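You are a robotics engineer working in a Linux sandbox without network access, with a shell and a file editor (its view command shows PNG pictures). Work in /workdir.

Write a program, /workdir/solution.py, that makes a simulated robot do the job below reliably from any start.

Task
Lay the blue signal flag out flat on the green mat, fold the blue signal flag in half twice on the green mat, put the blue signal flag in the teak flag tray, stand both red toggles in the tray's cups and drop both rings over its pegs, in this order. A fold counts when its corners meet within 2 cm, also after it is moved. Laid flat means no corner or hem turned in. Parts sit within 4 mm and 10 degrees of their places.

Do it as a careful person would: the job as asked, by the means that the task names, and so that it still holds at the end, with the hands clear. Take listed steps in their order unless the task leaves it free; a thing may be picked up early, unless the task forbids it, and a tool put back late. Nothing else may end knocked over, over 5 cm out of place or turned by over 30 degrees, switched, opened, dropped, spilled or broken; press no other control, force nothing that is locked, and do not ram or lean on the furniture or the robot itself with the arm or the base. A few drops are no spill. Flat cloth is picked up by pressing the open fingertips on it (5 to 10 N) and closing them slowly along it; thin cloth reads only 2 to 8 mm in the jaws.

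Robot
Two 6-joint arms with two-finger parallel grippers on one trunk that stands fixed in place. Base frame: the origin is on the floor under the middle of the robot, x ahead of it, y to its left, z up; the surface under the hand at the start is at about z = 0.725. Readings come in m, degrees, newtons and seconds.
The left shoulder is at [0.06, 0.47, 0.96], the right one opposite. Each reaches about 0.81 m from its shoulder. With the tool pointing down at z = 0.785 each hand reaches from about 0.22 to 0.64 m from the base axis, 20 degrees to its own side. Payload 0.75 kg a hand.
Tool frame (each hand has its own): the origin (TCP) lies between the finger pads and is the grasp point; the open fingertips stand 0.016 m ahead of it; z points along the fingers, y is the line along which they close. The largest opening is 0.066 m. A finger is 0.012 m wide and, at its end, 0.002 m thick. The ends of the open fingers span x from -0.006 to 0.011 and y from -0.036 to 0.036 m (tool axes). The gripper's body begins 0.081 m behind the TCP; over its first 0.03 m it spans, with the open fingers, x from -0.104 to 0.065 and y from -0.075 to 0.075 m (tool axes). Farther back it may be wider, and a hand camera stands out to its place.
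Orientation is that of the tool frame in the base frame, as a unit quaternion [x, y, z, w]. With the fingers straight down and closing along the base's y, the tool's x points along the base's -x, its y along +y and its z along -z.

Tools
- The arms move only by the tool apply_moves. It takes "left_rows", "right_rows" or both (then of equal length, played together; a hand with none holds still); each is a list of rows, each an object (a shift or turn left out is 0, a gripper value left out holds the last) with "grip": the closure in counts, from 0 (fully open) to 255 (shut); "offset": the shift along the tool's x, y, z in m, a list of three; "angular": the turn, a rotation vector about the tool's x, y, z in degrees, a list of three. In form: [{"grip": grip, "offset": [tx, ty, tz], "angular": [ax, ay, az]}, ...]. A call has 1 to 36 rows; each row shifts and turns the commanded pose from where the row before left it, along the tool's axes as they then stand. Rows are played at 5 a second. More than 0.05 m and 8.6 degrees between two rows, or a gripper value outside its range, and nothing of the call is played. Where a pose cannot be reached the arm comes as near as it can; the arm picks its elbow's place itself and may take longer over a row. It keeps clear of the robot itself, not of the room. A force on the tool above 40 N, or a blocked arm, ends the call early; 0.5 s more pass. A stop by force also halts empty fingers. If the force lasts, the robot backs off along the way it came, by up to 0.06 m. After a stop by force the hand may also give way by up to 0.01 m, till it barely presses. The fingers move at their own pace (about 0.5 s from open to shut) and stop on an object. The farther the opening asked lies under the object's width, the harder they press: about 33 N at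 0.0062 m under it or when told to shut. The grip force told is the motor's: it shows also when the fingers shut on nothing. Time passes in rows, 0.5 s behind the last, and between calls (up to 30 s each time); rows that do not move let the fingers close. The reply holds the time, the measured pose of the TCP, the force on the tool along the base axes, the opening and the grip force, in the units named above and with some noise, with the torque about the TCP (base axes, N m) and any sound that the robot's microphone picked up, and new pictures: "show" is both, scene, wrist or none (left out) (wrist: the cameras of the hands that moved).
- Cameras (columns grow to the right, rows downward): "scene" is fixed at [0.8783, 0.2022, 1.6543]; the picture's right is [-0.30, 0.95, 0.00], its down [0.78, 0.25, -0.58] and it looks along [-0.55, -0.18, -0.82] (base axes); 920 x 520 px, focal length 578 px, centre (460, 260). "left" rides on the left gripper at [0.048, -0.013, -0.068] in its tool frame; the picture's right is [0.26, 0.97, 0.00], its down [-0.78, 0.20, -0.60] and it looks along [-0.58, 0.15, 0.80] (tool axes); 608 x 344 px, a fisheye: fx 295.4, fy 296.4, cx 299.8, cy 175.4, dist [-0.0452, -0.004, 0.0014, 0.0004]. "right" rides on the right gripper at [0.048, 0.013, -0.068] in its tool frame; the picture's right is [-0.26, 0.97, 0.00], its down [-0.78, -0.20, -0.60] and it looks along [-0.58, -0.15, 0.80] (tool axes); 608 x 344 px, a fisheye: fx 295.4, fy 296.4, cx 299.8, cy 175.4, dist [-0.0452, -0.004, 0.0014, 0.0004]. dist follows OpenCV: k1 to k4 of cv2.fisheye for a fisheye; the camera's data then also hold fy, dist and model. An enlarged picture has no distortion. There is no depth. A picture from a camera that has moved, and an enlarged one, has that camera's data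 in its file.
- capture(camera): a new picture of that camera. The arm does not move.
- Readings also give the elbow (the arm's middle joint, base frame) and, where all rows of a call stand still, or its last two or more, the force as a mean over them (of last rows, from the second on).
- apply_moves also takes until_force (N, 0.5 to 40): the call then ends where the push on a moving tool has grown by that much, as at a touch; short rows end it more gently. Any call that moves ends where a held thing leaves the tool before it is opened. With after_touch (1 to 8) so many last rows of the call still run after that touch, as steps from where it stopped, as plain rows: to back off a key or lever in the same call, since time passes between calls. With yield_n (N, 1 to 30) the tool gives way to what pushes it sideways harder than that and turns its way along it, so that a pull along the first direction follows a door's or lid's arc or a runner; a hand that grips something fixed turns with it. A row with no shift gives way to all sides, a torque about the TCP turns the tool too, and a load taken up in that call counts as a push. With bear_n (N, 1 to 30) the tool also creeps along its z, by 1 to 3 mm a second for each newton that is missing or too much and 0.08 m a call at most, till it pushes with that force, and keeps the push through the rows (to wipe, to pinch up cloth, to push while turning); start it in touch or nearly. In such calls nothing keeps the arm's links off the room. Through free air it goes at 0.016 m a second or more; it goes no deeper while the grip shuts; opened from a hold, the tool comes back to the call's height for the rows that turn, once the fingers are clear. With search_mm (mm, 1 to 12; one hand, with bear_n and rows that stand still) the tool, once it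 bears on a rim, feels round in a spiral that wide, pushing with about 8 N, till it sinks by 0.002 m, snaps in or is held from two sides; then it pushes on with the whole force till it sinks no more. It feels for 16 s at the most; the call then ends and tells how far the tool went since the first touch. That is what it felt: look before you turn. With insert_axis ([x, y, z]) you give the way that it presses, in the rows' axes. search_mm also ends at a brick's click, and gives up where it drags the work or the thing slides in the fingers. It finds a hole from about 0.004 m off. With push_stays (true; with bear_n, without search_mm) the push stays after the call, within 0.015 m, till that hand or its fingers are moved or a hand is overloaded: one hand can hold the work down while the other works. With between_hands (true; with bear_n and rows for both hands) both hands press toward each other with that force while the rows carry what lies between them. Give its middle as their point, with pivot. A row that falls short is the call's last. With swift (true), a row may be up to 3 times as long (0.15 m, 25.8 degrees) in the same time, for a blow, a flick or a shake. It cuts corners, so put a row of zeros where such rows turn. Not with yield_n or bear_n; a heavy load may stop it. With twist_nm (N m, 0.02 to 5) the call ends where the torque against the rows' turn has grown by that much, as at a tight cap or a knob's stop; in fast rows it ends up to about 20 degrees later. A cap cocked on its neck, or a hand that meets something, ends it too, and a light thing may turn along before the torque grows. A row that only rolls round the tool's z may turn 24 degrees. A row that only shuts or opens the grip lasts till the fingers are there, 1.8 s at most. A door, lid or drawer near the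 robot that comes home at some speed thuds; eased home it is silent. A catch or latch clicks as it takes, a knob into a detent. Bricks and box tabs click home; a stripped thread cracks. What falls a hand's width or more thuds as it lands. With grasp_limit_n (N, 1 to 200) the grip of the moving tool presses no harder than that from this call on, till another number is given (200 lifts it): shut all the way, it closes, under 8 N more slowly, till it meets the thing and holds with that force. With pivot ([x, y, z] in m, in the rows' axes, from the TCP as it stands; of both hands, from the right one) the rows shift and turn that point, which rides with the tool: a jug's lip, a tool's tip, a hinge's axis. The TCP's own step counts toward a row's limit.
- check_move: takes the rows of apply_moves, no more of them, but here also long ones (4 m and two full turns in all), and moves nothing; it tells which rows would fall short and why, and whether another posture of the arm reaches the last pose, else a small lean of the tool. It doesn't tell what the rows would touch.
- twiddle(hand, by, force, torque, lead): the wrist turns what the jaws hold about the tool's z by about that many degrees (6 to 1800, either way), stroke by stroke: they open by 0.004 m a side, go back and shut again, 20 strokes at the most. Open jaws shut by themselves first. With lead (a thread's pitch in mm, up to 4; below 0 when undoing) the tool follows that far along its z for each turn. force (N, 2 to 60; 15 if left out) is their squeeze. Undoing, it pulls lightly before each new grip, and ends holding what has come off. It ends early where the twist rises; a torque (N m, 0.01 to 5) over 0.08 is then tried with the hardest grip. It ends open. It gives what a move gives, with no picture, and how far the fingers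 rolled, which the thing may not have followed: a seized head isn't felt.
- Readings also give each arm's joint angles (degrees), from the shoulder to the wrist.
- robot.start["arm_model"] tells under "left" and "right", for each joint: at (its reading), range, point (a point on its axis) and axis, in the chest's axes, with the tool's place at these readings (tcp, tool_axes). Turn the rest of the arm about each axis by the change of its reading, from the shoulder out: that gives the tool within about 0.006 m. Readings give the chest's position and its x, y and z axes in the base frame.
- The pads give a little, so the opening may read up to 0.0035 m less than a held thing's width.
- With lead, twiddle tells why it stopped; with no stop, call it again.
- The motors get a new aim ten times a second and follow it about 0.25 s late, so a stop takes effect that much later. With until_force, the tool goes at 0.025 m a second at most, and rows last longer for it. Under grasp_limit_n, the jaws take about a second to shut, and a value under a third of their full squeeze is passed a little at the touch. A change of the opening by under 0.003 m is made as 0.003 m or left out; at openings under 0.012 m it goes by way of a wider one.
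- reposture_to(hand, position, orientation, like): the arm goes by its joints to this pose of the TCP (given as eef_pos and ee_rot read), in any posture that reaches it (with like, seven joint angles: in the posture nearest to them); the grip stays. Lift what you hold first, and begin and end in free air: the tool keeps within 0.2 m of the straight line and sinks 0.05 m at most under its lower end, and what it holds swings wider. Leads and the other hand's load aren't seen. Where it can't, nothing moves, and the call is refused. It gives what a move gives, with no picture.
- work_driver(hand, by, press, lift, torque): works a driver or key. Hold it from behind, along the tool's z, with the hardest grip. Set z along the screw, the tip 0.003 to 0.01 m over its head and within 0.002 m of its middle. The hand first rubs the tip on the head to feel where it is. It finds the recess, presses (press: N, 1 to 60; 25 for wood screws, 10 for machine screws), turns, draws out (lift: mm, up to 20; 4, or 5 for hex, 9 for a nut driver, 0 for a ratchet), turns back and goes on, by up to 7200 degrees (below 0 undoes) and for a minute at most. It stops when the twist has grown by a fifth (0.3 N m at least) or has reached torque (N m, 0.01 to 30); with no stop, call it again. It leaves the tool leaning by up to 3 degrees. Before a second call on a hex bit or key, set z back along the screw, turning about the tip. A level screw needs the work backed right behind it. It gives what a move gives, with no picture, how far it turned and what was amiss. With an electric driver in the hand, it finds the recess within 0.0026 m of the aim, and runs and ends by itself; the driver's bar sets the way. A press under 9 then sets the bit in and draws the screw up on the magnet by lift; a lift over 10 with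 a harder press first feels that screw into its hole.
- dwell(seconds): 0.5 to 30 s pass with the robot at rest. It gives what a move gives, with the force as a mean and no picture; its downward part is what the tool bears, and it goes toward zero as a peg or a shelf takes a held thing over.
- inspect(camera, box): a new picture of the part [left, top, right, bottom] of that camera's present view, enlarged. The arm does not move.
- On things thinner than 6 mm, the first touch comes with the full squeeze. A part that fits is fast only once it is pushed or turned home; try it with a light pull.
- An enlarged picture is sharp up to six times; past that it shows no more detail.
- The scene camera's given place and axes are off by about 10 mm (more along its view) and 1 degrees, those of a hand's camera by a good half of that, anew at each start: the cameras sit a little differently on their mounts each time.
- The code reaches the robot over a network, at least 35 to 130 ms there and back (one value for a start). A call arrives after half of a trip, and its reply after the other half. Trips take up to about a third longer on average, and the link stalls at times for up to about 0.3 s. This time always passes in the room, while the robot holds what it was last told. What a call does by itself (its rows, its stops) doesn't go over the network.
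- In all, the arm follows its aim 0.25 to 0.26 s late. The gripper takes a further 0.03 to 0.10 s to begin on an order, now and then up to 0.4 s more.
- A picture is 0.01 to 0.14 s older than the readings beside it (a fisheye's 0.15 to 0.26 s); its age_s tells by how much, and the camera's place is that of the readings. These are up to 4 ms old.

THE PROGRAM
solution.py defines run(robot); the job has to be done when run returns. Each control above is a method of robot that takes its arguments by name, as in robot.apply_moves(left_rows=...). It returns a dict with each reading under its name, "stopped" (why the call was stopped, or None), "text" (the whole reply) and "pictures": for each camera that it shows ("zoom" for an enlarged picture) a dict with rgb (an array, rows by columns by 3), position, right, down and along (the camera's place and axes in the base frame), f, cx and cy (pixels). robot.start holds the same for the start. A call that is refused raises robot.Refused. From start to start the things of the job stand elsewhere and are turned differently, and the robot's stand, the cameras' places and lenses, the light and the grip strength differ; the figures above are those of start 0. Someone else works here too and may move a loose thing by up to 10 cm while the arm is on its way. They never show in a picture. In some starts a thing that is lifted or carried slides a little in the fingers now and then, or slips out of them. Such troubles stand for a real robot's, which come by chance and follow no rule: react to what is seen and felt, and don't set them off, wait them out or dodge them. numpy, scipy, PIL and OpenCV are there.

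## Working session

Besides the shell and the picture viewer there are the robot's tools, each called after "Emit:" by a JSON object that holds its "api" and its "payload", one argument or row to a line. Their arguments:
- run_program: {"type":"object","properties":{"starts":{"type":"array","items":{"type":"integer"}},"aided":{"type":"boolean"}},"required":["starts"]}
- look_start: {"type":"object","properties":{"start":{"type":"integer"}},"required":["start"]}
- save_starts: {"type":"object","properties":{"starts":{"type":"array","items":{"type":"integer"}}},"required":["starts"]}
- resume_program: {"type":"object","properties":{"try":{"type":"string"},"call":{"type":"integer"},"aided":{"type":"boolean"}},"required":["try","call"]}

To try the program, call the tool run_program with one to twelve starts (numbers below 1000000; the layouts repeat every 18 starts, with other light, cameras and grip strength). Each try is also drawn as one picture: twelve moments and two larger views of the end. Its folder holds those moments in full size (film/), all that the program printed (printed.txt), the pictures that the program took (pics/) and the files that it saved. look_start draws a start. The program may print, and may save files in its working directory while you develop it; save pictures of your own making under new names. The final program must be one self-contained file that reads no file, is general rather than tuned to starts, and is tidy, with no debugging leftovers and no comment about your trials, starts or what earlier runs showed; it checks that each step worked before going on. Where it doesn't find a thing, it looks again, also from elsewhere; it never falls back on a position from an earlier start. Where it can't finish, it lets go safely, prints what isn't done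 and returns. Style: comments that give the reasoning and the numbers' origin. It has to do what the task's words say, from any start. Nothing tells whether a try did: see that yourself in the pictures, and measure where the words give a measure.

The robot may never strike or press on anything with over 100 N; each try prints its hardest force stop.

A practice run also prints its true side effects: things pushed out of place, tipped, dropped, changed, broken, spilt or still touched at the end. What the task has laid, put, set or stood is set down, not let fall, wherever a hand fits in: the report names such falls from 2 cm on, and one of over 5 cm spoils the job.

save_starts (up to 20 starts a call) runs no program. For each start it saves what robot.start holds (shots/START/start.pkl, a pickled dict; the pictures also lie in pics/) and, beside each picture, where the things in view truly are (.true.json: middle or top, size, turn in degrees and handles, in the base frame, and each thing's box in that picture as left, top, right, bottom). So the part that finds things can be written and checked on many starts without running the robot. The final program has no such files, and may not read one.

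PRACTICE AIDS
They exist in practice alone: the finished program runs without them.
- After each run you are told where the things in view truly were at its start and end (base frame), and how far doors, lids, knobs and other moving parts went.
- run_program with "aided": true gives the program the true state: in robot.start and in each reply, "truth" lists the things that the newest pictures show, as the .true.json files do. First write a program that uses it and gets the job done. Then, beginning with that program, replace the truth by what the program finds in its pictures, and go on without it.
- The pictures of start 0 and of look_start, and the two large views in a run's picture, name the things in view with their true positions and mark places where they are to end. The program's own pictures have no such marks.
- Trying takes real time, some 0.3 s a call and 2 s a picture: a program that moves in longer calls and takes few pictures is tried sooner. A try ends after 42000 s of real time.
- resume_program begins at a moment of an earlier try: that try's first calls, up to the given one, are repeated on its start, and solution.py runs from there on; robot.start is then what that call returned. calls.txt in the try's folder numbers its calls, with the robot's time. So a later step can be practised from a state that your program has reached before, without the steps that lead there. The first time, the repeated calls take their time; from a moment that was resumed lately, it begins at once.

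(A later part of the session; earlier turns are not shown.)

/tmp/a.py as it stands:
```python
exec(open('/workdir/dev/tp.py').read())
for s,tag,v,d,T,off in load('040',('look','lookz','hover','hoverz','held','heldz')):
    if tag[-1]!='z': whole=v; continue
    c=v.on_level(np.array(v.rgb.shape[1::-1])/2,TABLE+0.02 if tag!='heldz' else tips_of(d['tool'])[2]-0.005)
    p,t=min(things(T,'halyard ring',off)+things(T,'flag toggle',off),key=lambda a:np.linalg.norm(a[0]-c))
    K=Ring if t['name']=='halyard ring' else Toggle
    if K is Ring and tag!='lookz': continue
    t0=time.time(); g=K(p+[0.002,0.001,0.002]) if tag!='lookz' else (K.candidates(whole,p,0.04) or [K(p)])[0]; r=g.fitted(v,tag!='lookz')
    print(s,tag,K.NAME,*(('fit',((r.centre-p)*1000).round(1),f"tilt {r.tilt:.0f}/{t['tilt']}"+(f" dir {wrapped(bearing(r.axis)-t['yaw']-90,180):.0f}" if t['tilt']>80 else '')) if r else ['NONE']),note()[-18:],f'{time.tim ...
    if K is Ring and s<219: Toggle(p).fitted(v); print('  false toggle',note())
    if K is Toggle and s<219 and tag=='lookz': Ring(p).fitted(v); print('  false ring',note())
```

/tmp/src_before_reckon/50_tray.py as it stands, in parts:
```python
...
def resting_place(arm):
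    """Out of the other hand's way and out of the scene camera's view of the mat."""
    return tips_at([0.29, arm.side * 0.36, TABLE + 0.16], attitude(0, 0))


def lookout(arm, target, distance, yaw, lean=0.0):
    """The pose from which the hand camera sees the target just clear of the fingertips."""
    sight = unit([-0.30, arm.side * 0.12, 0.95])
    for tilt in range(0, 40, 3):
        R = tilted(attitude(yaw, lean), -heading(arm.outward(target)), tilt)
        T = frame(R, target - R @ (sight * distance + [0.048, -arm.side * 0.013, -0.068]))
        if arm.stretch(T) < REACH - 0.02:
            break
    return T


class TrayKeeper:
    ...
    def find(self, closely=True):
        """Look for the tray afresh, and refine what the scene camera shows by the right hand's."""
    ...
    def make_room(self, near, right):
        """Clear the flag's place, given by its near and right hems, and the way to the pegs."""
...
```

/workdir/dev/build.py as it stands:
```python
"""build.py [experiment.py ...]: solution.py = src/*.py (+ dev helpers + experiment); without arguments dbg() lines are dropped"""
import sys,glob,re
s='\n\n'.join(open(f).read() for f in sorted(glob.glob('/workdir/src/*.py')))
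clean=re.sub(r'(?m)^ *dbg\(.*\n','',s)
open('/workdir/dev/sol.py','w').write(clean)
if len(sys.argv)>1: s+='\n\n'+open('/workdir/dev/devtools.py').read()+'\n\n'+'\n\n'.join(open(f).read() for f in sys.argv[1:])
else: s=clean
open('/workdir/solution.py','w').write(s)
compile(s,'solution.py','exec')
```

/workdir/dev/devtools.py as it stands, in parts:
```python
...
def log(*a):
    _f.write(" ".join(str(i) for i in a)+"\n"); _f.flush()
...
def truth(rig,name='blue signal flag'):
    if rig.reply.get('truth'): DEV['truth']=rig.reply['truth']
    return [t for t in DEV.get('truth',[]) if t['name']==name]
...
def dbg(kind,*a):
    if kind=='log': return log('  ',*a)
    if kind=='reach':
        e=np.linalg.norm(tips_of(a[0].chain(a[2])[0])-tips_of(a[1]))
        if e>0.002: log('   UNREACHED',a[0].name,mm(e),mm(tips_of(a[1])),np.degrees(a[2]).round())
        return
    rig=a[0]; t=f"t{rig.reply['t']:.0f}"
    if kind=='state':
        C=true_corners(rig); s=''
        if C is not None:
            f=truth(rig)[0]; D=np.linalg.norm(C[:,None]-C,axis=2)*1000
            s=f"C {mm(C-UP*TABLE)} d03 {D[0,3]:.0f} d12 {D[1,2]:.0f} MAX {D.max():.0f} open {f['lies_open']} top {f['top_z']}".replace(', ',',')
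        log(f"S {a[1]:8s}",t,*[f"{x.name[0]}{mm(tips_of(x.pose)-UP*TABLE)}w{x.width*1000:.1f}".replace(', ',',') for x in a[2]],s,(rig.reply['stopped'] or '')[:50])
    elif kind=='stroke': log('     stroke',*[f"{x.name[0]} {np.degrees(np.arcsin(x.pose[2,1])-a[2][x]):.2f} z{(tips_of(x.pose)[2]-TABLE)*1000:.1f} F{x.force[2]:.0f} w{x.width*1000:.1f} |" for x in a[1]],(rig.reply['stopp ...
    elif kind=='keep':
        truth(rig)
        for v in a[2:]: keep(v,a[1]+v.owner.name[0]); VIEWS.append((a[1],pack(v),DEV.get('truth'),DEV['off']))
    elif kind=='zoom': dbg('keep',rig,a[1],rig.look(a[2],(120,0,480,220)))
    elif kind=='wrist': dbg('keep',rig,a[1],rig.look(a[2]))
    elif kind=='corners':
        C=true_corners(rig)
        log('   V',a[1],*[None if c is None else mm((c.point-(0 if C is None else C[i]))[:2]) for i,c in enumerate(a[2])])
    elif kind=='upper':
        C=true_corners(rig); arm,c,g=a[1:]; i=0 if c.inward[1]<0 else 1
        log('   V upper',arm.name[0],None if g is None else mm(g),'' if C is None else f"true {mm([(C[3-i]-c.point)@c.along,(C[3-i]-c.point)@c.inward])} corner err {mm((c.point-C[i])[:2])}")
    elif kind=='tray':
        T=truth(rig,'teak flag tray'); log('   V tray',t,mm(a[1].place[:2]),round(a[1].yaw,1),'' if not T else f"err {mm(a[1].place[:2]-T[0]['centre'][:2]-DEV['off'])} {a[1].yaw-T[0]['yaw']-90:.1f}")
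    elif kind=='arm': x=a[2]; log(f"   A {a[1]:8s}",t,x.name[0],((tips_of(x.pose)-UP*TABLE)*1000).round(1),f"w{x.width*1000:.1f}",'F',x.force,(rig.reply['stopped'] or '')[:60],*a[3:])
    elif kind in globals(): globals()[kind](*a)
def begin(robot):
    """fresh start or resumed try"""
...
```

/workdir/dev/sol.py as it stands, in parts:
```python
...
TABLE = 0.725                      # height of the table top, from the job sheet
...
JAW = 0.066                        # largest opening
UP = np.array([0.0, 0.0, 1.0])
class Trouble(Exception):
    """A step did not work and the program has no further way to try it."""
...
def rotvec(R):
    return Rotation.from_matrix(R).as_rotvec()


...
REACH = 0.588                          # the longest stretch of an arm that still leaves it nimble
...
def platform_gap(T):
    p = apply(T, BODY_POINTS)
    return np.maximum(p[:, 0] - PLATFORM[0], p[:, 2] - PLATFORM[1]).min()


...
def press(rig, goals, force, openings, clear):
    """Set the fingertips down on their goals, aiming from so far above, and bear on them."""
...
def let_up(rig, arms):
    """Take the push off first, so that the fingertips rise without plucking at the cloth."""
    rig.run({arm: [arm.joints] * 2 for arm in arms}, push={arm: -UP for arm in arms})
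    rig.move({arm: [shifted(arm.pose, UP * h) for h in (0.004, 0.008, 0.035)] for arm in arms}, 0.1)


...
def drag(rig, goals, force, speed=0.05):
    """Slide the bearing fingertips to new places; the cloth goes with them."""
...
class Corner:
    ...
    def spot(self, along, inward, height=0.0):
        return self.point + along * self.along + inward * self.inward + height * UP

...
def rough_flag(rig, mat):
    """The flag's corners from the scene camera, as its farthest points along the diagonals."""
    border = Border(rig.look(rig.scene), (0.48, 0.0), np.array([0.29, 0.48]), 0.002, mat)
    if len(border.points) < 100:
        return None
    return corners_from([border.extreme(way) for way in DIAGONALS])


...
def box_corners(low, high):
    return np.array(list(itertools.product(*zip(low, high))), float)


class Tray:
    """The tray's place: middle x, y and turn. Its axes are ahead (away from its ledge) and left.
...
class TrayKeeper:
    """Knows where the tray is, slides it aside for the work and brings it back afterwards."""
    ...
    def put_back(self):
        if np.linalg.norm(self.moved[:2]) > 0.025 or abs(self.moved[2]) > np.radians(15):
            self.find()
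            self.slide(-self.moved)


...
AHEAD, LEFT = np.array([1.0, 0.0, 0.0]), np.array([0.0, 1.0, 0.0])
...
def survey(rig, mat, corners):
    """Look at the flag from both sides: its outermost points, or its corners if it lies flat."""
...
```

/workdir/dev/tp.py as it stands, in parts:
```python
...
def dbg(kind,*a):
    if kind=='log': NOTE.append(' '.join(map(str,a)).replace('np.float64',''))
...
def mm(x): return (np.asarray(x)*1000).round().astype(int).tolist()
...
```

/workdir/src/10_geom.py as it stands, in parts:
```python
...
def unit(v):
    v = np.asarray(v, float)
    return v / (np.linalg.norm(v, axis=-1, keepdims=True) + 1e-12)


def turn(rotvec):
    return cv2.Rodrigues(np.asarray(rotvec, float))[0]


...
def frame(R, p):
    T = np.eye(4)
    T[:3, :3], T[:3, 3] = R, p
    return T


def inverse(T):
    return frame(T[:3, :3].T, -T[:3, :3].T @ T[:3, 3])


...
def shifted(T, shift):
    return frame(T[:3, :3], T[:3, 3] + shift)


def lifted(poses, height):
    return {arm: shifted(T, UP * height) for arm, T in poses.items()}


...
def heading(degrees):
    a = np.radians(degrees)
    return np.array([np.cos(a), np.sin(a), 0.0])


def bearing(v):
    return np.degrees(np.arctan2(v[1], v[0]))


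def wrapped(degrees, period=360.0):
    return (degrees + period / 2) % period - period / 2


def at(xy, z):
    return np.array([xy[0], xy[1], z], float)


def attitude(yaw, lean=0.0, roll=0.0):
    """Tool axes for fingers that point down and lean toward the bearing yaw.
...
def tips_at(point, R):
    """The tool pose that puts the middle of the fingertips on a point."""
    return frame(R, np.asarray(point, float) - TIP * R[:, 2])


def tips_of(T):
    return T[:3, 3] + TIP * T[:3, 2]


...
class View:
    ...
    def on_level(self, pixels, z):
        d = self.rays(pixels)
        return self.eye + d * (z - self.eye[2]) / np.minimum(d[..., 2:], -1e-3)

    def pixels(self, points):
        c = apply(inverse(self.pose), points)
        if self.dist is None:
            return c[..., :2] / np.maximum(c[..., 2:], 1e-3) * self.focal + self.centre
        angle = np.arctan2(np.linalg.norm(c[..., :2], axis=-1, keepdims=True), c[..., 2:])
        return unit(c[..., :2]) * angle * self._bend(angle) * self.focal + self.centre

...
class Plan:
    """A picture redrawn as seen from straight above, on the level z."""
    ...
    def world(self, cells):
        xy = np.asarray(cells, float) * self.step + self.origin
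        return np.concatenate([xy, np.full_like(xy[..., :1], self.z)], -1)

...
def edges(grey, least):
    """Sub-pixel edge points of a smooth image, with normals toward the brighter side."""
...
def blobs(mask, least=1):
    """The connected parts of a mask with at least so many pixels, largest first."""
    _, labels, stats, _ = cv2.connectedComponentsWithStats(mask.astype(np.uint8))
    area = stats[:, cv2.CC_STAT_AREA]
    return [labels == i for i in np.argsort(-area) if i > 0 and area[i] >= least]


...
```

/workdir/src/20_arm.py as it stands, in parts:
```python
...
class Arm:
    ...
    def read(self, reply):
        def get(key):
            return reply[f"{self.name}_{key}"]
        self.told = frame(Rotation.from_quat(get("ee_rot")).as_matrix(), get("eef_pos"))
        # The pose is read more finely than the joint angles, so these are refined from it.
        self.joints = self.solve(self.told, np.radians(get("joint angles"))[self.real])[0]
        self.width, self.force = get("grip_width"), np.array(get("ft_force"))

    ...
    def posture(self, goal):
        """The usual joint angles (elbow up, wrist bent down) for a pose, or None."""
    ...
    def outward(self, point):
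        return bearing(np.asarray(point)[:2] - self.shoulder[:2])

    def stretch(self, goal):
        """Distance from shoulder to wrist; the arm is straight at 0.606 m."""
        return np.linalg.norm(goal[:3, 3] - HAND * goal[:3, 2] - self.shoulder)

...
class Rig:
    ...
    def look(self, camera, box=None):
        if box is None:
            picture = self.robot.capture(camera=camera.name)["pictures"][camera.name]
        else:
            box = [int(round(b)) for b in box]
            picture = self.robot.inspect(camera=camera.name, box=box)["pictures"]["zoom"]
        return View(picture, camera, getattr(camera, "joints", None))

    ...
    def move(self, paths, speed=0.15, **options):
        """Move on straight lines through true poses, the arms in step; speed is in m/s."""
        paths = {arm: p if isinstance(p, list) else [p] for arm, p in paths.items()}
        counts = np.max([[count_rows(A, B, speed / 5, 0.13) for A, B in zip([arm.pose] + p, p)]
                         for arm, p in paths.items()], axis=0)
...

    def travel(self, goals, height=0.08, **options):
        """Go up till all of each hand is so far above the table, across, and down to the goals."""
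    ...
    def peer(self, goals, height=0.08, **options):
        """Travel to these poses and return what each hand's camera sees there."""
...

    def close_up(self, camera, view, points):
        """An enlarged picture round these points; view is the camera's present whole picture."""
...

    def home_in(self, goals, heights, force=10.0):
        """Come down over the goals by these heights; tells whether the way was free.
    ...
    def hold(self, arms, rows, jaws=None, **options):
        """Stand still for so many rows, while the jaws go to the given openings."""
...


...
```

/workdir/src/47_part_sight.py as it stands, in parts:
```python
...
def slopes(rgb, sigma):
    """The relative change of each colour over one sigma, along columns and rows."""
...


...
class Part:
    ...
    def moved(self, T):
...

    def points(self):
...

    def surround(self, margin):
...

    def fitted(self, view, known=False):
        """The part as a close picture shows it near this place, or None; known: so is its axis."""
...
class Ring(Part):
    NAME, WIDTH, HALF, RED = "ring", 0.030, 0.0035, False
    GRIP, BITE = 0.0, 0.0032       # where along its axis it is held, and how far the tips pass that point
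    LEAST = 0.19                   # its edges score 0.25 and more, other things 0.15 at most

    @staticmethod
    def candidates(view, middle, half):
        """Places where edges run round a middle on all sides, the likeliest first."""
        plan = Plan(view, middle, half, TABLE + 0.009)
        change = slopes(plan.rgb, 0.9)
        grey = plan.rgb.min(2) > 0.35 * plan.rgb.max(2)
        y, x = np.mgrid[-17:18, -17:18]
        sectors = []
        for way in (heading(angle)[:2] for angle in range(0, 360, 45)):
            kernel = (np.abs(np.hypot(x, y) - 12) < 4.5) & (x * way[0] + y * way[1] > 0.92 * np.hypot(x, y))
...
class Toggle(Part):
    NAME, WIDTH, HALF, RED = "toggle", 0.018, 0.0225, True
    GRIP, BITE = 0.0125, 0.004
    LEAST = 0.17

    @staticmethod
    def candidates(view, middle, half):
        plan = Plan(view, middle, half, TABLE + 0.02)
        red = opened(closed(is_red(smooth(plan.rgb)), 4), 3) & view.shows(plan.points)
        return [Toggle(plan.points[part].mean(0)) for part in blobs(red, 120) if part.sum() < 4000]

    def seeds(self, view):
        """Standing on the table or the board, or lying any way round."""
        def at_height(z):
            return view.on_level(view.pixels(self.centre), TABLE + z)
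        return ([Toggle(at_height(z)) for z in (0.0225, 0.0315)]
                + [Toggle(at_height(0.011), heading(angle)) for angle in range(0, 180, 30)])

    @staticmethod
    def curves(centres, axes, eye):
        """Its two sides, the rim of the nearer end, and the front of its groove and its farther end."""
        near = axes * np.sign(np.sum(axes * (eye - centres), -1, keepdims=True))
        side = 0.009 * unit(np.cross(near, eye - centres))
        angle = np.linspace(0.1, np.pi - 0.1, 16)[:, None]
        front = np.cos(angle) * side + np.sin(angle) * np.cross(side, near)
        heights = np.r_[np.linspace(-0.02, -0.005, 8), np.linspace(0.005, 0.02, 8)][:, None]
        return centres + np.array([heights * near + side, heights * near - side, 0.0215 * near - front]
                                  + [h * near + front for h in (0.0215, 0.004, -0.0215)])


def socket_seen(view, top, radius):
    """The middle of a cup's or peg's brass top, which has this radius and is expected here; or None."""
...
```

```bash
cd /workdir; cat > src/70_parts.py <<'EOF'
# ---------------------------------------------------------------- stowing toggles and rings

# Only the left hand reaches the loose parts and only the right one the tray, so
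# each part is passed on by this place on the mat.
HANDOVER = np.array([0.31, 0.0, TABLE])
# A lying toggle is taken along the first bearing with the fingers leaning back, and stood
# up along the second with them leaning forward: the hand stays 28 mm off the table both times.
LYING_YAW, LYING_LEAN, RAISING_YAW = -45, -35, 120


def nimble(arm, T):
    return arm.stretch(T) < REACH and platform_gap(T) > 0.012 and arm.posture(T) is not None


def standing(held, yaw, bottom):
    """The tool pose that stands a held part, given in tool axes, upright on this point."""
    R = attitude(yaw)
    if held.tilt > 30:
        R = R @ turn(UP * np.radians(bearing(held.axis)))
    R = turn(unit(np.cross(R @ held.axis, -UP)) * np.radians(held.tilt)) @ R
    return frame(R, bottom + UP * held.HALF - R @ held.centre)


class PartMover:
    """Finds the toggles and rings and brings them to their cups and pegs."""

    def __init__(self, rig, keeper):
        self.rig, self.keeper = rig, keeper
        self.seated, self.misses = [], 0

    def arm_for(self, point):
        """The arm that works at this place; the other one gets out of its way."""
        rig = self.rig
        arm, other = (rig.right, rig.left) if point[1] < 0.04 else (rig.left, rig.right)
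        retire(rig, [other])
        return arm

    def guesses(self, kind):
        """Places where such a part may be: first by the scene camera, then by the hands' own."""
        rig, half = self.rig, np.array([0.19, 0.22])
        retire(rig, rig.arms)
        scene = rig.look(rig.scene)
        for middle in ([0.4, 0.38], [0.4, 0.0], [0.4, -0.38]):
            view = rig.close_up(rig.scene, scene, box_corners(at(middle - half, TABLE), at(middle + half, TABLE)))
            dbg('keep', rig, 'zone', view)
            yield from kind.candidates(view, middle, half)
        for y, x in itertools.product((0.32, 0.54, 0.08, -0.16, -0.4), (0.32, 0.52)):
            arm = self.arm_for([x, y])
            view = rig.peer({arm: lookout(arm, at([x, y], TABLE), 0.26, arm.outward([x, y]))}, jaws={arm: JAW})[arm]
            dbg('keep', rig, 'sweep', view)
            yield from kind.candidates(view, [x, y], 0.15)

    def is_loose(self, part):
        return all(np.linalg.norm((part.centre - seat)[:2]) > 0.022 for seat in self.seated)

    def examine(self, guess):
        """The part near this guess from close by, with the picture that shows it; or None."""
        rig, arm = self.rig, self.arm_for(guess.centre)
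        pose = lookout(arm, guess.centre, 0.19, arm.outward(guess.centre))
        if arm.posture(pose) is None or platform_gap(pose) < 0.012:
            return None
        view = rig.peer({arm: pose}, jaws={arm: JAW})[arm]
        dbg('keep', rig, 'look', view)
        for rough in list(filter(self.is_loose, guess.candidates(view, guess.centre, 0.05)))[:2]:
            zoom = rig.close_up(arm, view, box_corners(rough.centre - 0.03, rough.centre + 0.03))
            part = rough.fitted(zoom)
            dbg('part', rig, 'lookz', part, zoom)
            if part:
                return part, zoom
        return None

    def search(self, kind):
        for _ in range(2):
            for guess in filter(self.is_loose, self.guesses(kind)):
                found = self.examine(guess)
                if found:
                    return found
        raise Trouble(f"a {kind.NAME} is not to be found")

    def grasps(self, arm, part, view):
        """Tool poses that take the part across its level diameter, the best first."""
        ways = []
        if part.tilt < 12:
            # The fingertips need free ground, which shows no edges.
            plan = Plan(view, part.centre, 0.03, part.centre[2] + part.GRIP, 0.0005)
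            clutter = np.linalg.norm(slopes(plan.rgb, 1.5), axis=(2, 3))
            for turned in range(-120, 121, 20):
                R = attitude(arm.outward(part.centre) + turned)
                x, y = np.moveaxis(np.abs((plan.points - part.centre) @ R[:, :2]), -1, 0)
                cost = clutter[(x < 0.008) & (np.abs(y - part.WIDTH / 2 - 0.007) < 0.005)].mean()
                ways.append((cost + 1e-4 * abs(turned), R, part.GRIP))
        else:
            for yaw, sign in ((bearing(part.axis), -1), (bearing(-part.axis), 1)):
                turned = abs(wrapped(yaw - arm.outward(part.centre))) / 180
                ways.append((2 + turned, attitude(yaw), 0.0))
                if part.tilt < 45:
                    ways.append((turned, attitude(yaw, sign * min(part.tilt, 33)), part.GRIP))
                elif np.linalg.norm(part.centre - HANDOVER) < 0.05 and abs(wrapped(yaw - LYING_YAW)) < 25:
                    ways.append((0, attitude(yaw, LYING_LEAN), -sign * part.GRIP))
        # The middle of the pads lies 2.5 mm toward the camera from the tool's axis.
        poses = [tips_at(part.centre + shift * part.axis + R @ [-0.0025, 0, part.BITE], R)
                 for _, R, shift in sorted(ways, key=lambda way: way[0])]
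        return [T for T in poses if nimble(arm, T)]

    def grips(self, arm, part):
        """Whether the jaws read this part's width, less the 1.5 mm that the pads give."""
        return abs(arm.width + 0.0015 - part.WIDTH) < 0.003

    def pick(self, arm, part, view):
        """Take the part; returns it in tool axes, or None with the hand open and clear."""
        rig, grasps = self.rig, self.grasps(arm, part, view)
        if not grasps:
            raise Trouble(f"a {part.NAME} lies out of reach")
        # After a miss the hand comes another way, and opens less so that it fits into a gap.
        grasp, opening = grasps[2 * (self.misses // 2) % len(grasps)], part.WIDTH + (0.015, 0.008)[self.misses % 2]
        view = rig.peer({arm: shifted(grasp, -0.04 * grasp[:3, 2])}, 0.06, jaws={arm: opening})[arm]
        zoom = rig.close_up(arm, view, part.surround(0.008))
        fresh = part.fitted(zoom, known=True)
        dbg('part', rig, 'hoverz', fresh, zoom)
        if fresh is None:
            return None
        grasp = shifted(grasp, fresh.centre - part.centre)
        rig.home_in({arm: grasp}, (0.02, 0.009, 0.0))
        dbg('goal', rig, 'grasp', arm, grasp)
        if tips_of(arm.pose)[2] < tips_of(grasp)[2] + 0.003:
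            rig.hold([arm], 3, jaws={arm: 0})
            dbg('arm', rig, 'shut', arm)
            if self.grips(arm, part):
                self.misses = 0
                return fresh.moved(inverse(arm.pose))
        self.misses += 1
        self.let_go(arm, opening)
        return None

    def let_go(self, arm, opening):
        self.rig.hold([arm], 2, jaws={arm: opening})
        self.rig.move({arm: [shifted(arm.pose, UP * h) for h in (0.012, 0.045)]}, 0.08)

    def carry(self, arm, held, pose, clearance):
        """Bring the held part to a pose with its bottom so high, and measure it in the jaws there.

        Returns it and the camera's picture; a part that has slipped out is None.
        """
        rig = self.rig
        below = tips_of(arm.pose)[2] - held.moved(arm.pose).points()[:, 2].min()
        view = rig.peer({arm: pose}, clearance + max(below, 0.0 if held.tilt < 30 else 0.02))[arm]
        fresh = None
        if self.grips(arm, held):
            part = held.moved(arm.pose)
            zoom = rig.close_up(arm, view, part.surround(0.008))
            fresh = part.fitted(zoom, known=True) or part
            dbg('part', rig, 'heldz', fresh, zoom)
        dbg('arm', rig, 'carried', arm)
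        return fresh and fresh.moved(inverse(arm.pose)), view

    def set_down(self, arm, held):
        """Stand the held part on the hand-over place, or lay a toggle there that is held crosswise."""
        def goal():
            if held.tilt > 72:
                R = attitude(LYING_YAW)
                return frame(R, HANDOVER + UP * held.WIDTH / 2 - R @ held.centre)
            return standing(held, RAISING_YAW if held.tilt > 30 else arm.outward(HANDOVER), HANDOVER)
        opening = held.WIDTH + 0.012
        held, _ = self.carry(arm, held, shifted(goal(), UP * 0.025), 0.032)
        if held and not self.rig.reply["stopped"]:
            self.rig.home_in({arm: goal()}, (0.014, 0.006, 0.0005))
            dbg('goal', self.rig, 'down', arm, goal())
        self.let_go(arm, opening)

    def insert(self, held, socket):
        """Lower the part that the right hand holds into its cup or over its peg; tells whether it is there."""
        rig, arm, tray = self.rig, self.rig.right, self.keeper.tray
        top, opening = tray.world(socket), held.WIDTH + 0.009
        # The part waits 22 mm beyond the socket, where it does not hide it.
        hover = standing(held, tray.yaw, at(top + 0.022 * heading(tray.yaw), TABLE + held.CARRY))
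        fresh, view = self.carry(arm, held, hover, held.CARRY)
        if fresh is None:
            self.let_go(arm, opening)
            return False
        zoom = rig.close_up(arm, view, box_corners(top - 0.026, top + 0.026))
        top = socket_seen(zoom, top, held.SOCKET)
        dbg('keep', rig, 'socketz', zoom)
        dbg('log', 'socket off', None if top is None else mm(top - tray.world(socket)), 'held', mm(fresh.centre), round(fresh.tilt))
        if top is not None and fresh.tilt < 15:
            mouth = standing(fresh, tray.yaw, top)
            seat = shifted(mouth, UP * (TABLE + held.SEAT - top[2]))
            for _ in range(3):
                rig.move({arm: shifted(mouth, UP * 0.018)}, 0.1)
                rig.home_in({arm: mouth}, (0.011, 0.006, 0.002))
                dbg('goal', rig, 'mouth', arm, mouth)
                rig.move({arm: shifted(mouth, -UP * 0.006)}, 0.04)
                dbg('goal', rig, 'in', arm, mouth)
                if arm.pose[2, 3] < mouth[2, 3] - 0.0035:
                    rig.move({arm: at_height(arm.pose, seat[2, 3])}, 0.04)
                    dbg('goal', rig, 'seat', arm, seat)
                    self.let_go(arm, opening)
                    return True
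            rig.move({arm: shifted(mouth, UP * 0.02)})
        self.set_down(arm, fresh)
        return False

    def bring(self, kind, socket):
        """Take one loose part, by way of the hand-over place, to this socket."""
        found = None
        for _ in range(10):
            part, view = found or self.search(kind)
            arm = self.arm_for(part.centre)
            held, hint = self.pick(arm, part, view), part
            if held and arm is self.rig.right and held.tilt < 15:
                self.insert(held, socket)
                return
            if held:
                self.set_down(arm, held)
                hint = kind(HANDOVER + UP * kind.HALF)
            found = self.examine(hint)

    def vacant(self, kind, sockets):
        """Those of the sockets that hold no such part within 4 mm and 10 degrees, by a fresh look."""
        rig, arm = self.rig, self.arm_for(HANDOVER)
        tray, vacant = self.keeper.find(), []
        self.keeper.make_room(HANDOVER[0], HANDOVER[1] - 0.06)
        tray = self.keeper.tray
        view = rig.peer({arm: lookout(arm, tray.world(sockets).mean(0), 0.19, tray.yaw)})[arm]
        for socket in sockets:
            seat = kind(at(tray.world(socket), TABLE + Tray.FLOOR + kind.HALF))
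            zoom = rig.close_up(arm, view, seat.surround(0.012))
            part = seat.fitted(zoom, known=True)
            dbg('part', rig, 'seatz', part, zoom)
            if part and part.tilt < 10 and np.abs(part.centre - seat.centre).max() < 0.007:
                self.seated.append(part.centre)
            else:
                vacant.append(socket)
        return vacant

    def stow(self, kind, sockets):
        for _ in range(8):
            self.seated = []
            vacant = self.vacant(kind, sockets)
            if not vacant:
                return
            self.bring(kind, vacant[0])
        raise Trouble(f"a {kind.NAME} does not go into its place")
EOF
python3 - <<'EOF'
p='/workdir/src/47_part_sight.py'; s=open(p).read()
s=s.replace("""    LEAST = 0.19                   # its edges score 0.25 and more, other things 0.15 at most
""","""    LEAST = 0.19                   # its edges score 0.25 and more, other things 0.15 at most
    SOCKET = 0.006                 # the radius of its peg
    CARRY, SEAT = 0.062, 0.009     # the height of its bottom over the seated toggles, and where it is let go
""")
s=s.replace("""    GRIP, BITE = 0.0125, 0.004
    LEAST = 0.17
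""","""    GRIP, BITE = 0.0125, 0.005
    LEAST = 0.17
    SOCKET = 0.013
    CARRY, SEAT = 0.045, 0.007
""")
s=s.replace("""        return [Toggle(plan.points[part].mean(0)) for part in blobs(red, 120) if part.sum() < 4000]
""","""        places = [plan.points[part].mean(0) for part in blobs(red, 120) if part.sum() < 4000]
        # The one nearest to the robot's middle goes first, so that it is not carried over the other.
        return [Toggle(p) for p in sorted(places, key=lambda p: np.linalg.norm(p - HANDOVER))]
""")
s=s.replace("""        return centres + np.array([heights * near + side, heights * near - side, 0.0215 * near - front]
                                  + [h * near + front for h in (0.0215, 0.004, -0.0215)])
""","""        # From the side, the outline runs along the outer edge of its 1 mm chamfers.
        end = 0.0215 + 0.001 * (np.sum(near * unit(eye - centres), -1, keepdims=True) < 0.5)
        return centres + np.array([heights * near + side, heights * near - side, end * near - front]
                                  + [h * near + front for h in (end, 0.004, -end)])
""")
s=s.replace("""        def at_height(z):
            return view.on_level(view.pixels(self.centre), TABLE + z)
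        return ([Toggle(at_height(z)) for z in (0.0225, 0.0315)]
                + [Toggle(at_height(0.011), heading(angle)) for angle in range(0, 180, 30)])""","""        def level(z):
            return view.on_level(view.pixels(self.centre), TABLE + z)
        return ([Toggle(level(z)) for z in (0.0225, 0.0315)]
                + [Toggle(level(0.011), heading(angle)) for angle in range(0, 180, 30)])""")
open(p,'w').write(s)
p='/workdir/src/10_geom.py'; s=open(p).read()
s=s.replace("""def lifted(poses, height):""","""def at_height(T, z):
    return frame(T[:3, :3], at(T[:2, 3], z))


def lifted(poses, height):""")
open(p,'w').write(s)
p='/workdir/src/50_tray.py'; s=open(p).read()
s=s.replace("""def lookout(arm,""","""def retire(rig, arms):
    away = {arm: resting_place(arm) for arm in arms
            if np.linalg.norm((arm.pose - resting_place(arm))[:3, 3]) > 0.02}
    if away:
        rig.travel(away)


def lookout(arm,""")
open(p,'w').write(s)
EOF
python3 /tmp/a.py 2>&1 | cut -c1-110 | grep '/90'; cat dev/p1.py | head -60; cat dev/zcommon.py dev/z2.py; grep -n "def stow" -A32 dev/y10.py
```

```text
217 lookz toggle fit [-0.1 -0.2 -2.2] tilt 87/90 dir 0 [0.28, 0.28, 0.28] 1.1s
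217 lookz toggle fit [ 0.8  0.6 -3.6] tilt 87/90 dir 0 [0.29, 0.29, 0.29] 1.2s
219 lookz toggle fit [-1.1 -0.9 -2.4] tilt 87/90 dir -0 [0.27, 0.27, 0.27] 1.2s
222 lookz toggle fit [ 1.7  0.7 -2.3] tilt 87/90 dir -1 [0.29, 0.29, 0.29] 1.0s
222 lookz toggle fit [ 2.3  0.7 -2.6] tilt 87/90 dir -1 t [0.3, 0.3, 0.27] 1.0s
230 lookz toggle fit [-1.8 -2.  -2.2] tilt 87/90 dir 1 [0.28, 0.27, 0.24] 0.9s
232 lookz toggle fit [-3.3 -1.3  1.5] tilt 86/90 dir 2 [0.29, 0.29, 0.29] 0.9s
@guarded
def run(robot):
    rig,mat=begin(robot); arm=rig.left
    r=rig.travel({a: resting_place(a) for a in rig.arms},rest=2,show='wrist')
    dbg('keep',rig,'rest',View(r['pictures']['left'],arm,arm.joints))
    sv=rig.look(rig.scene); dbg('keep',rig,'scene',sv); log('eye',mm(sv.eye))
    parts=truth(rig,'flag toggle')+truth(rig,'halyard ring')
    for y in (0.38,-0.4):
        dbg('keep',rig,'zone',rig.close_up(rig.scene,sv,[[x,y+d,TABLE] for x in (0.2,0.6) for d in (-0.22,0.22)]))
    for p in parts:
        c=np.array(p['centre'])+np.r_[DEV['off'],0]; out=arm.outward(c)
        v=rig.peer({arm:lookout(arm,c,0.19,out,0)},jaws={arm:JAW})[arm]; dbg('keep',rig,'look',v)
        dbg('keep',rig,'lookz',rig.close_up(arm,v,c+box_corners([-0.03]*3,[0.03]*3)))
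    # hold one flat ring and one standing toggle, and look at them in the hand
    for p in [q for q in parts if q['name']=='flag toggle' and q['tilt']<5][:1]+[q for q in parts if q['name']=='halyard ring' and q['tilt']<5 and q['centre'][2]<0.73][:1]:
        ring=p['name']=='halyard ring'; c=np.array(p['centre'])+np.r_[DEV['off'],0]; o=0.044 if ring else 0.034
        R=attitude(90 if ring else 0); G=tips_at(c+UP*(-0.0025 if ring else 0.008)-R[:,0]*0.0025,R)
        v=rig.peer({arm:shifted(G,UP*0.04)},jaws={arm:o})[arm]; dbg('keep',rig,'hover',v)
        dbg('keep',rig,'hoverz',rig.close_up(arm,v,c+box_corners([-0.022]*3,[0.022]*3)))
        rig.move({arm:shifted(G,UP*0.012)},0.08,free=False); rig.settle({arm:shifted(G,UP*0.012)},0.001,2,True)
        rig.move({arm:G},0.04,free=False); log('down',mm(tips_of(arm.pose)-tips_of(G)),arm.force)
        rig.hold([arm],3,jaws={arm:0}); log('w',arm.width,rig.reply['t'])
        r=rig.move({arm:shifted(G,UP*0.04)},0.1,rest=2,show='wrist'); v=View(r['pictures']['left'],arm,arm.joints); dbg('keep',rig,'held',v)
        dbg('keep',rig,'heldz',rig.close_up(arm,v,apply(arm.pose,box_corners([-0.02,-0.02,-0.005],[0.025,0.02,0.05]))))
        q=min(truth(rig,p['name']),key=lambda t:np.linalg.norm(np.array(t['centre'])-tips_of(arm.pose))); log('inhand',mm(apply(inverse(arm.pose),np.array(q['centre'])+np.r_[DEV['off'],0])),q['tilt'],arm.width)
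        rig.move({arm:G},0.05,free=False); rig.hold([arm],2,jaws={arm:o})
    arm=rig.right; keeper=TrayKeeper(rig); tray=keeper.find()
    for s in (Tray.CUPS[0],Tray.PEGS[0]):
        T=tips_at(tray.world(s*[1,1,0]+[0.02,0,0.085]),attitude(tray.yaw))
        v=rig.peer({arm:T},jaws={arm:0.025})[arm]; dbg('keep',rig,'socket',v)
        dbg('keep',rig,'socketz',rig.close_up(arm,v,tray.world(s+box_corners([-0.025,-0.025,0],[0.025,0.025,0]))))
    log('end',rig.reply['t'])
def intool(rig, tag, arm, ids):
    C = true_corners(rig)
    log('   T', tag, *[f"{i}:{mm(apply(inverse(arm.pose), C[i]) - [0, 0, TIP])}" for i in ids])

def pairs(rig, tag):
    rig.look(rig.scene) if not rig.reply.get('truth') else None
    C = true_corners(rig); f = truth(rig)[0]
    log(f"P {tag:7s} t{rig.reply['t']:.0f} L short/in/z", mm([C[0,0]-C[3,0], C[0,1]-C[3,1]]), mm(C[[0,3],2]-TABLE), 'R', mm([C[1,0]-C[2,0], C[2,1]-C[1,1]]), mm(C[[1,2],2]-TABLE), 'at', mm(C[0,:2]), mm(C[1,:2]), f['lies_open'], f['top_z'])

def fold1(rig, corners, place, final):
    arms = left, right = rig.arms
    o, goals = TUNE['open1'], {}
    for arm, a, b in ((left, 0, 3), (right, 1, 2)):
        along = unit(corners[b].point - corners[a].point); inward = -arm.side * np.cross(UP, along)
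        goals[arm] = tips_at((corners[a].point + corners[b].point) / 2 + inward * 0.016 + along * TUNE['bias'][a], attitude(bearing(inward), 5))
    rig.travel(lifted(goals, 0.04), 0.05, jaws={a: o for a in arms})
    press(rig, goals, TUNE['f1'], {a: o for a in arms}, 0.0012, 0.01); pinch(rig, goals, TUNE['f1'], o)
    rig.look(rig.scene); C = true_corners(rig)
    log('PINCH', *[f"{a.name[0]} w{a.width*1000:.1f} aim {mm(tips_of(a.pose)-tips_of(goals[a]))} d {mm([tips_of(a.pose)[0]-C[i,0], C[3-i,0]-tips_of(a.pose)[0]])}" for i, a in enumerate(arms)])
    if min(a.width for a in arms) < 0.0005: raise Trouble('no pinch')
    span = min(np.linalg.norm(tips_of(left.pose) - tips_of(right.pose)) + 0.003, FLAG[1] - 0.034)
    l = (FLAG[0] - o) / 2; D = l + TUNE['run']; e = final + 0.03
    def hands(x, h, tilt):
        return {a: tips_at([x, place[1] + a.side * span / 2, TABLE + h], tilted(attitude(-a.side * 90, 5), -AHEAD, tilt)) for a in arms}
    def path(P): return {a: [p[a] for p in P] for a in arms}
    x0 = np.mean([tips_of(a.pose)[0] for a in arms])
    rig.run({a: [a.joints] for a in arms}, push={a: -UP for a in arms})
    rig.move(path([lifted({a: a.pose for a in arms}, 0.03), hands(x0, l + 0.03, 0), hands(e + D, l + 0.03, 25)]), 0.12, rest=3)
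    P = [hands(e + D * (1 - s), h, t) for s, h, t in ((0.38, l - 0.005, 22), (0.745, 0.51 * l, 18), (0.89, 0.33 * l, 14), (0.97, 0.025, 10), (1, 0.014, 6))]
    rig.run({a: a.line(p, [1] * len(p)) for a, p in path(P).items()}, swift=True, free=False)
    log('   plat', mm([platform_gap(a.pose) for a in arms]), rig.reply['stopped'] or '')
    end = hands(final, 0.006, -22)
    rig.move(end, 0.06)
    rig.hold(arms, 2, jaws={a: 0.014 for a in arms})
    rig.move({a: shifted(T, -T[:3, 2] * 0.04) for a, T in end.items()}, 0.08, show='wrist'); pairs(rig, 'free')
    return {a: Corner([final + l - 0.011, place[1] + a.side * FLAG[1] / 2], -AHEAD, -a.side * LEFT) for a in arms}


def shape(rig, tag):
    C = true_corners(rig); f = truth(rig)[0]; D = np.linalg.norm(C[:, None] - C, axis=2) * 1000; m = C.mean(0) * [1, 1, 0] + TABLE * UP
    log(f"Q {tag:7s} t{rig.reply['t']:.0f} MAX {D.max():.0f} at {mm(m[:2])} {mm(C - m)} open {f['lies_open']} top {f['top_z']}".replace(', ', ','), *[f"w{a.width*1000:.1f}" for a in rig.arms], (rig.reply['stopped'] or '')[:60])

def least(values, good):
    for v in values:
        if good(v): break
    return v

def aimed(rig, arm, T, force, opening, clear):
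    aim = T
    for attempt in range(3):
        press(rig, {arm: aim}, force, {arm: opening}, 0.0012, clear)
        miss = (tips_of(arm.pose) - tips_of(T)) * [1, 1, 0]; log('   miss', arm.name[0], (miss[:2] * 1000).round(1), round(wrapped(bearing(arm.pose[:3,1])-bearing(T[:3,1])),1))
        if attempt == 2 or (abs(miss[1]) < 0.0025 and abs(miss[0]) < 0.005): return
        aim = shifted(aim, -0.6 * miss); rig.run({arm: [arm.joints] * 2}, push={arm: -UP}); rig.move({arm: shifted(arm.pose, UP * 0.015)}, 0.04)
ORDER=[216,217,218,219,220,221,222,223,224,228,230,232]
SWINGS = {  # travel, height, tilt; the first is the start
 'now': [(0, 192, 30), (90, 152, 22), (176, 80, 8), (210, 52, 0), (229, 28, -6), (236, 16, -10)],
 'fast': [(0, 185, 30), (115, 130, 20), (205, 58, 4), (240, 22, -8)],
}
def gather(rig, arm, T, force, opening, share):
    start = tips_of(arm.pose); way = unit(T[:3, 1] * [1, 1, 0]) * -np.sign(T[1, 1])
    stroke(rig, {arm: T}, force, {arm: [[opening]]})
    for w in (opening - 0.007, opening - 0.016, opening - 0.03, 0.016, 0.0):
        E = tips_at(at(start + way * share * (opening - max(w, 0.003)) / 2, tips_of(arm.pose)[2]), T[:3, :3])
        rig.move({arm: E}, 0.02, push={arm: force * (0.15 * way - UP)}, jaws={arm: w})
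        if rig.reply['stopped']: arm.push = np.zeros(3); bear(rig, [arm], force)
        stroke(rig, {arm: T}, force, {arm: [[w]]})
    log('   gathered', mm(tips_of(arm.pose) - start))

def fold2(rig, mat, arm):
    other = rig.left if arm is rig.right else rig.right; s = arm.side; o = TUNE['o2']
    C = true_corners(rig); y = C[:, 1].mean(); hem = at([C[:, 0].mean(), y], TABLE); yaw = bearing(C[0] + C[3] - C[1] - C[2]) - 90
    spot = hem - heading(yaw) * TUNE['back'] + LEFT * TUNE['ybias']; yaw += TUNE['delta']
    L = least(range(0, 30, 2), lambda l: max(arm.stretch(tips_at(spot + UP * 0.05 - LEFT * d, attitude(yaw, l))) for d in (0, 0.03)) < REACH - 0.005)
    N = tips_at(spot, attitude(yaw, L))
    if TUNE['kink']:
        K = tips_at(hem - heading(yaw) * 0.122, attitude(yaw, 8))
        rig.travel({other: resting_place(other), arm: shifted(K, UP * 0.05)}, 0.07, jaws={arm: 0.016})
        press(rig, {arm: K}, 6.0, {arm: 0.016}, 0.002, 0.024); let_up(rig, [arm]); rig.hold([arm], 1, show='wrist'); shape(rig, 'kink')
    rig.travel({other: resting_place(other), arm: shifted(N, UP * 0.06)}, 0.07, jaws={arm: o})
    aimed(rig, arm, N, TUNE['f2'], o, 0.022)
    gather(rig, arm, N, TUNE['f2'], o, 1.0); rig.hold([arm], 1, show='wrist'); shape(rig, 'shut')
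    if arm.width < 0.0005: raise Trouble('no near pinch')
    l = (FLAG[1] - o) / 2; x0, y0 = tips_of(arm.pose)[:2]
    yend = mat.place[1] - 0.105 if s > 0 else -0.14; ystart = yend + 0.275; x1 = min(mat.place[0] - 0.02, 0.40)
    def pose(x, y, h, yaw, tilt, lean=0):
        make = lambda t: tips_at([x, y, TABLE + h], tilted(attitude(yaw, lean), -LEFT, tilt - s * t))
        return make(least(range(0, 50, 2), lambda t: arm.stretch(make(t)) < REACH - 0.01))
    rig.run({arm: [arm.joints]}, push={arm: -UP})
    rig.move({arm: [pose(x0, y0, 0.02, yaw, 0, L), pose(x0, y0, 0.09, yaw, 0, L), pose(x0, y0, 0.15, yaw, 0, L / 2), pose(x0, y0, l + 0.045, yaw, 0)]}, 0.08, rest=2, show='wrist'); shape(rig, 'hang')
    P = [pose(x1, ystart - d / 1000, h / 1000, 0, t) for d, h, t in SWINGS[TUNE['swing']]]
    rig.move({arm: [shifted(P[0], UP * 0.01), P[0]]}, 0.09, rest=4)
    rig.run({arm: arm.line(P[1:], [1] * (len(P) - 1))}, swift=True, free=False)
    end = pose(x1, yend, 0.008, 0, -22)
    rig.move({arm: end}, 0.06)
    rig.hold([arm], 2, jaws={arm: 0.016})
    rig.move({arm: shifted(end, -end[:3, 2] * 0.05)}, 0.08, show='wrist'); shape(rig, 'FOLD2')

def nudge_layer(rig, arm, spot, d, force):
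    out = arm.outward(spot)
    T = tips_at(spot, attitude(out, least(range(0, 45, 3), lambda l: arm.stretch(tips_at(spot + UP * 0.06 + heading(out) * 0.015, attitude(out, l))) < REACH - 0.01)))
    rig.travel({arm: shifted(T, UP * 0.04)}, 0.05, jaws={arm: 0.003})
    press(rig, {arm: T}, force, {arm: 0.003}, 0.004, 0.02); a = tips_of(arm.pose)
    drag(rig, {arm: shifted(arm.pose, d)}, force, 0.02); b = tips_of(arm.pose)
    let_up(rig, [arm]); rig.hold([arm], 1, show='wrist')
    return b - a

SPOTS = dict(corner=(-0.03, -0.028), roll=(-0.125, -0.022), mid=(-0.075, -0.075), hem=(-0.025, -0.1))
MOVES = [('corner', 'y+'), ('roll', 'x-'), ('mid', 'y-'), ('roll', 'x+'), ('roll', 'y+'), ('corner', 'x+'), ('hem', 'y-'), ('corner', 'x-'), ('roll', 'y-')]
@guarded
def run(robot):
    rig,mat=begin(robot); k=ORDER.index(START)
    TUNE.update(open1=0.044,f1=9.0,run=0.1,bias=(0.001,0.004),o2=0.065,f2=10.0,ybias=0.003,delta=-1.5,back=[0.045,0.06,0.08][k%3],swing=['now','fast'][k//3%2],kink=k//6)
    log('mode',*[f'{a}={b}' for a,b in TUNE.items()][8:])
    keeper=TrayKeeper(rig)
    rig.travel({arm: resting_place(arm) for arm in rig.arms})
    place=choose_place(rig,mat)
    keeper.find(); keeper.make_room(0.32,place[1]-FLAG[1]/2-0.012)
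    corners=lay_flat(rig,mat,place)
    if k%4==0:
        arm=rig.left; p=corners[3].spot(0.007,0.007); out=arm.outward(p); T=tips_at(p,attitude(out,15))
        rig.travel({arm:shifted(T,UP*0.04)},0.05,jaws={arm:0.003}); press(rig,{arm:T},6.0,{arm:0.003},0.002,0.02); rig.hold([arm],1,show='wrist'); z=true_corners(rig)[3,2]
        robot.dwell(seconds=15); let_up(rig,[arm]); rig.hold([arm],3,show='wrist'); log('EAR',mm([z-TABLE,true_corners(rig)[3,2]-TABLE]))
    ends=fold1(rig,corners,place,0.33)
    if np.ptp(true_corners(rig)[:,0])>0.04: raise Trouble('fold 1')
    fold2(rig,mat,rig.right if mat.place[1]<0.02 else rig.left)
    arm=rig.left; c=at(true_corners(rig).mean(0)+[-0.06,-0.07,0],TABLE)
    v=rig.peer({arm:lookout(arm,c,0.26,0,-10),rig.right:resting_place(rig.right)},jaws={arm:JAW})[arm]
    dbg('keep',rig,'FOLD2z',rig.close_up(arm,v,[c+[x,y,0] for x in (-0.11,0.11) for y in (-0.12,0.12)]))
    if np.ptp(true_corners(rig),axis=0).max()>0.08: return
    for j in range(5):
        name,w=MOVES[(5*k+j)%9]; d=(AHEAD if w[0]=='x' else LEFT)*(0.018 if w[1]=='+' else -0.018); C=true_corners(rig)
        spot=at(C[[0,3]].mean(0)[:2]+SPOTS[name],TABLE); went=nudge_layer(rig,arm,spot,d,5.0); D=true_corners(rig)-C
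        log('DRAG',name,w,mm(went[:2]),'3',mm(D[3]),'0',mm(D[0,:2]),'1',mm(D[1,:2]),'2',mm(D[2,:2]))
    v=rig.peer({arm:lookout(arm,c,0.26,0,-10)},jaws={arm:JAW})[arm]; shape(rig,'END')
    dbg('keep',rig,'ENDz',rig.close_up(arm,v,[c+[x,y,0] for x in (-0.11,0.11) for y in (-0.12,0.12)]))
78:def stow(rig, keeper, apex):
79-    arm = rig.right; o = 0.056; tray = keeper.tray; spot = apex + LEFT * (o / 2 - 0.012)
80-    lean = least(range(0, 40, 2), lambda l: arm.stretch(tips_at(spot + UP * 0.05 + LEFT * o / 2, attitude(0, l))) < REACH - 0.005)
81-    T = dipped(tips_at(spot, attitude(0, lean)), -LEFT, 0.0007, o)
82-    rig.travel({arm: shifted(T, UP * 0.06)}, 0.06, jaws={arm: o})
83-    press(rig, {arm: T}, 6.0, {arm: o}, 0.002, 0.03); stroke(rig, {arm: T}, 6.0, {arm: [[o]]}); dbg('wrist', rig, '3down', arm)
84-    E = tips_at(tips_of(arm.pose) + LEFT * (o - 0.005) / 2, T[:3, :3])
85-    rig.move({arm: E}, 0.016, push={arm: -6.0 * UP}, jaws={arm: 0}, rest=2, show='wrist'); shape(rig, 'scooped'); dbg('wrist', rig, '3shut', arm)
86-    rig.run({arm: [arm.joints]}, push={arm: -UP}); h = TUNE['carry']
87-    def hand(left, height, tilt):
88-        return tips_at(tray.world(Tray.INSIDE * [1, 0, 0] + [0, left, height]), tilted(attitude(tray.yaw, 0), -tray.pose[:3, 1], tilt))
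89-    rig.move({arm: [shifted(E, UP * 0.03 - LEFT * 0.01), hand(0.16, h, 20), hand(0.06, max(0.055, h * 0.7), 20), hand(-0.07, 0.035, 5), hand(-0.07, 0.016, 0)]}, 0.1, show='wrist'); shape(rig, 'in')
90-    rig.hold([arm], 2, jaws={arm: 0.024})
91-    v = rig.peer({arm: lookout(arm, tray.world([-0.03, 0, 0]), 0.28, tray.yaw, -5)}, jaws={arm: JAW})[arm]; dbg('keep', rig, 'TRAY', v); shape(rig, 'TRAY')
92-
93-def snap2(rig, tag, c):
94-    if 'sv' not in DEV: DEV['sv'] = rig.look(rig.scene)
95-    dbg('keep', rig, tag, rig.close_up(rig.scene, DEV['sv'], [[c[0] + x, c[1] + y, TABLE + z] for x in (-0.1, 0.1) for y in (-0.18, 0.18) for z in (0, 0.2)]))
96-
97-@guarded
98-def run(robot):
99-    rig,mat=begin(robot); k=ORDER.index(START)
100-    TUNE.update(open1=0.044,f1=9.0,run=0.1,bias=0.0035,o2=0.065,back=[0.075,0.058][k//3%2],pre=[None,0,0.05][k%3],f2=10.0,run2=0.08,turn=180,ybias=0,carry=0.07,ov=[0.05,0.064][k//6])
101-    log('mode',*[f'{a}={b}' for a,b in TUNE.items()][4:])
102-    keeper=TrayKeeper(rig)
103-    if rig.reply['t']<1:
104-        rig.travel({arm: resting_place(arm) for arm in rig.arms})
105-        place=choose_place(rig,mat)
106-        keeper.find(); keeper.make_room(0.32,place[1]-FLAG[1]/2-0.012)
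107-        corners=lay_flat(rig,mat,place)
108-        ends=fold1(rig,corners,place,0.33)
109-    pairs(rig,'FOLD1')
110-    if np.ptp(true_corners(rig)[:,0])>0.04: raise Trouble('fold 1')
```

```bash
cd /workdir; python3 - <<'EOF'
p='/workdir/src/47_part_sight.py'; s=open(p).read()
s=s.replace("end = 0.0215 + 0.001 * (","end = 0.0215 + 0.0006 * (").replace("runs along the outer edge of its 1 mm chamfers","takes in its 1 mm chamfers")
open(p,'w').write(s)
p='/workdir/src/70_parts.py'; s=open(p).read()
s=s.replace("""    if held.tilt > 30:
        R = R @ turn(UP * np.radians(bearing(held.axis)))
""","")
old=s[s.index("        def goal():"):s.index("        opening = held.WIDTH + 0.012")]
s=s.replace(old,"""        def goal():
            if held.tilt < 25:
                return standing(held, arm.outward(HANDOVER), HANDOVER)
            if arm is self.rig.right and held.RED and held.tilt < 65 and abs(bearing(held.axis)) < 20:
                return standing(held, RAISING_YAW, HANDOVER)
            R = attitude(LYING_YAW)
            return frame(R, HANDOVER - at(R @ held.centre, (held.points() @ R[2]).min()))
""")
s=s.replace('''"""Stand the held part on the hand-over place, or lay a toggle there that is held crosswise."""''','''"""Stand the held part on the hand-over place, or lay it there if it is held crosswise."""''')
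s=s.replace("""        tray, vacant = self.keeper.find(), []
        self.keeper.make_room(HANDOVER[0], HANDOVER[1] - 0.06)
        tray = self.keeper.tray
""","""        self.keeper.find()
        self.keeper.make_room(HANDOVER[0], HANDOVER[1] - 0.06)
        tray, vacant = self.keeper.tray, []
""")
open(p,'w').write(s)
p='/workdir/dev/devtools.py'; s=open(p).read()
s=s.replace("""    elif kind in globals():""","""    elif kind=='goal': x=a[2]; log(f"   G {a[1]:8s}",t,x.name[0],'off',((tips_of(x.pose)-tips_of(a[3]))*1000).round(1),'rot',round(np.degrees(np.linalg.norm(rotvec(x.pose[:3,:3].T@a[3][:3,:3]))),1),'F',x.force,(rig.reply['stopped'] or '')[:60])
    elif kind=='part':
        dbg('keep',rig,a[1],a[3]); p=a[2]; T=truth(rig,'flag toggle')+truth(rig,'halyard ring'); s=''
        if p and T:
            q=min(T,key=lambda q:np.linalg.norm(q['centre']-p.centre)); s=f"err {((p.centre-q['centre']-np.r_[DEV['off'],0])*1000).round(1)} {q['name'][-6:]} tilt {q['tilt']}"
        log('   P',a[1],t,*([p.NAME,mm(p.centre-TABLE*UP),f'tilt {p.tilt:.0f}'] if p else ['NONE']),s)
    elif kind in globals():""",1)
open(p,'w').write(s)
EOF
cat > dev/p3.py <<'EOF'
@guarded
def run(robot):
    rig,mat=begin(robot); keeper=TrayKeeper(rig)
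    if rig.reply['t']<1:
        retire(rig,rig.arms)
        corners,flat=survey(rig,mat,rough_flag(rig,mat))
        m=np.mean([c.point for c in corners],0); w=(corners[0].point-corners[1].point)[1]
        goals={arm:tips_at(c.spot(0.04,0.015),attitude(-arm.side*90,15)) for arm,c in zip(rig.arms,corners)}
        rig.travel(lifted(goals,0.05),0.05); press(rig,goals,6.0,{a:JAW for a in goals},0.008)
        drag(rig,{a:shifted(a.pose,AHEAD*(0.45-tips_of(a.pose)[0])) for a in goals},6.0,0.08); let_up(rig,rig.arms)
        retire(rig,rig.arms); log('READY',rig.reply['t'])
    mover=PartMover(rig,keeper)
    mover.stow(Toggle,Tray.CUPS); log('TOGGLES',rig.reply['t'])
    mover.stow(Ring,Tray.PEGS); log('RINGS',rig.reply['t'])
    keeper.put_back(); retire(rig,rig.arms); log('DONE',rig.reply['t'])
EOF
python3 dev/build.py dev/p3.py; python3 dev/lint.py
```

```text
(no output)
```

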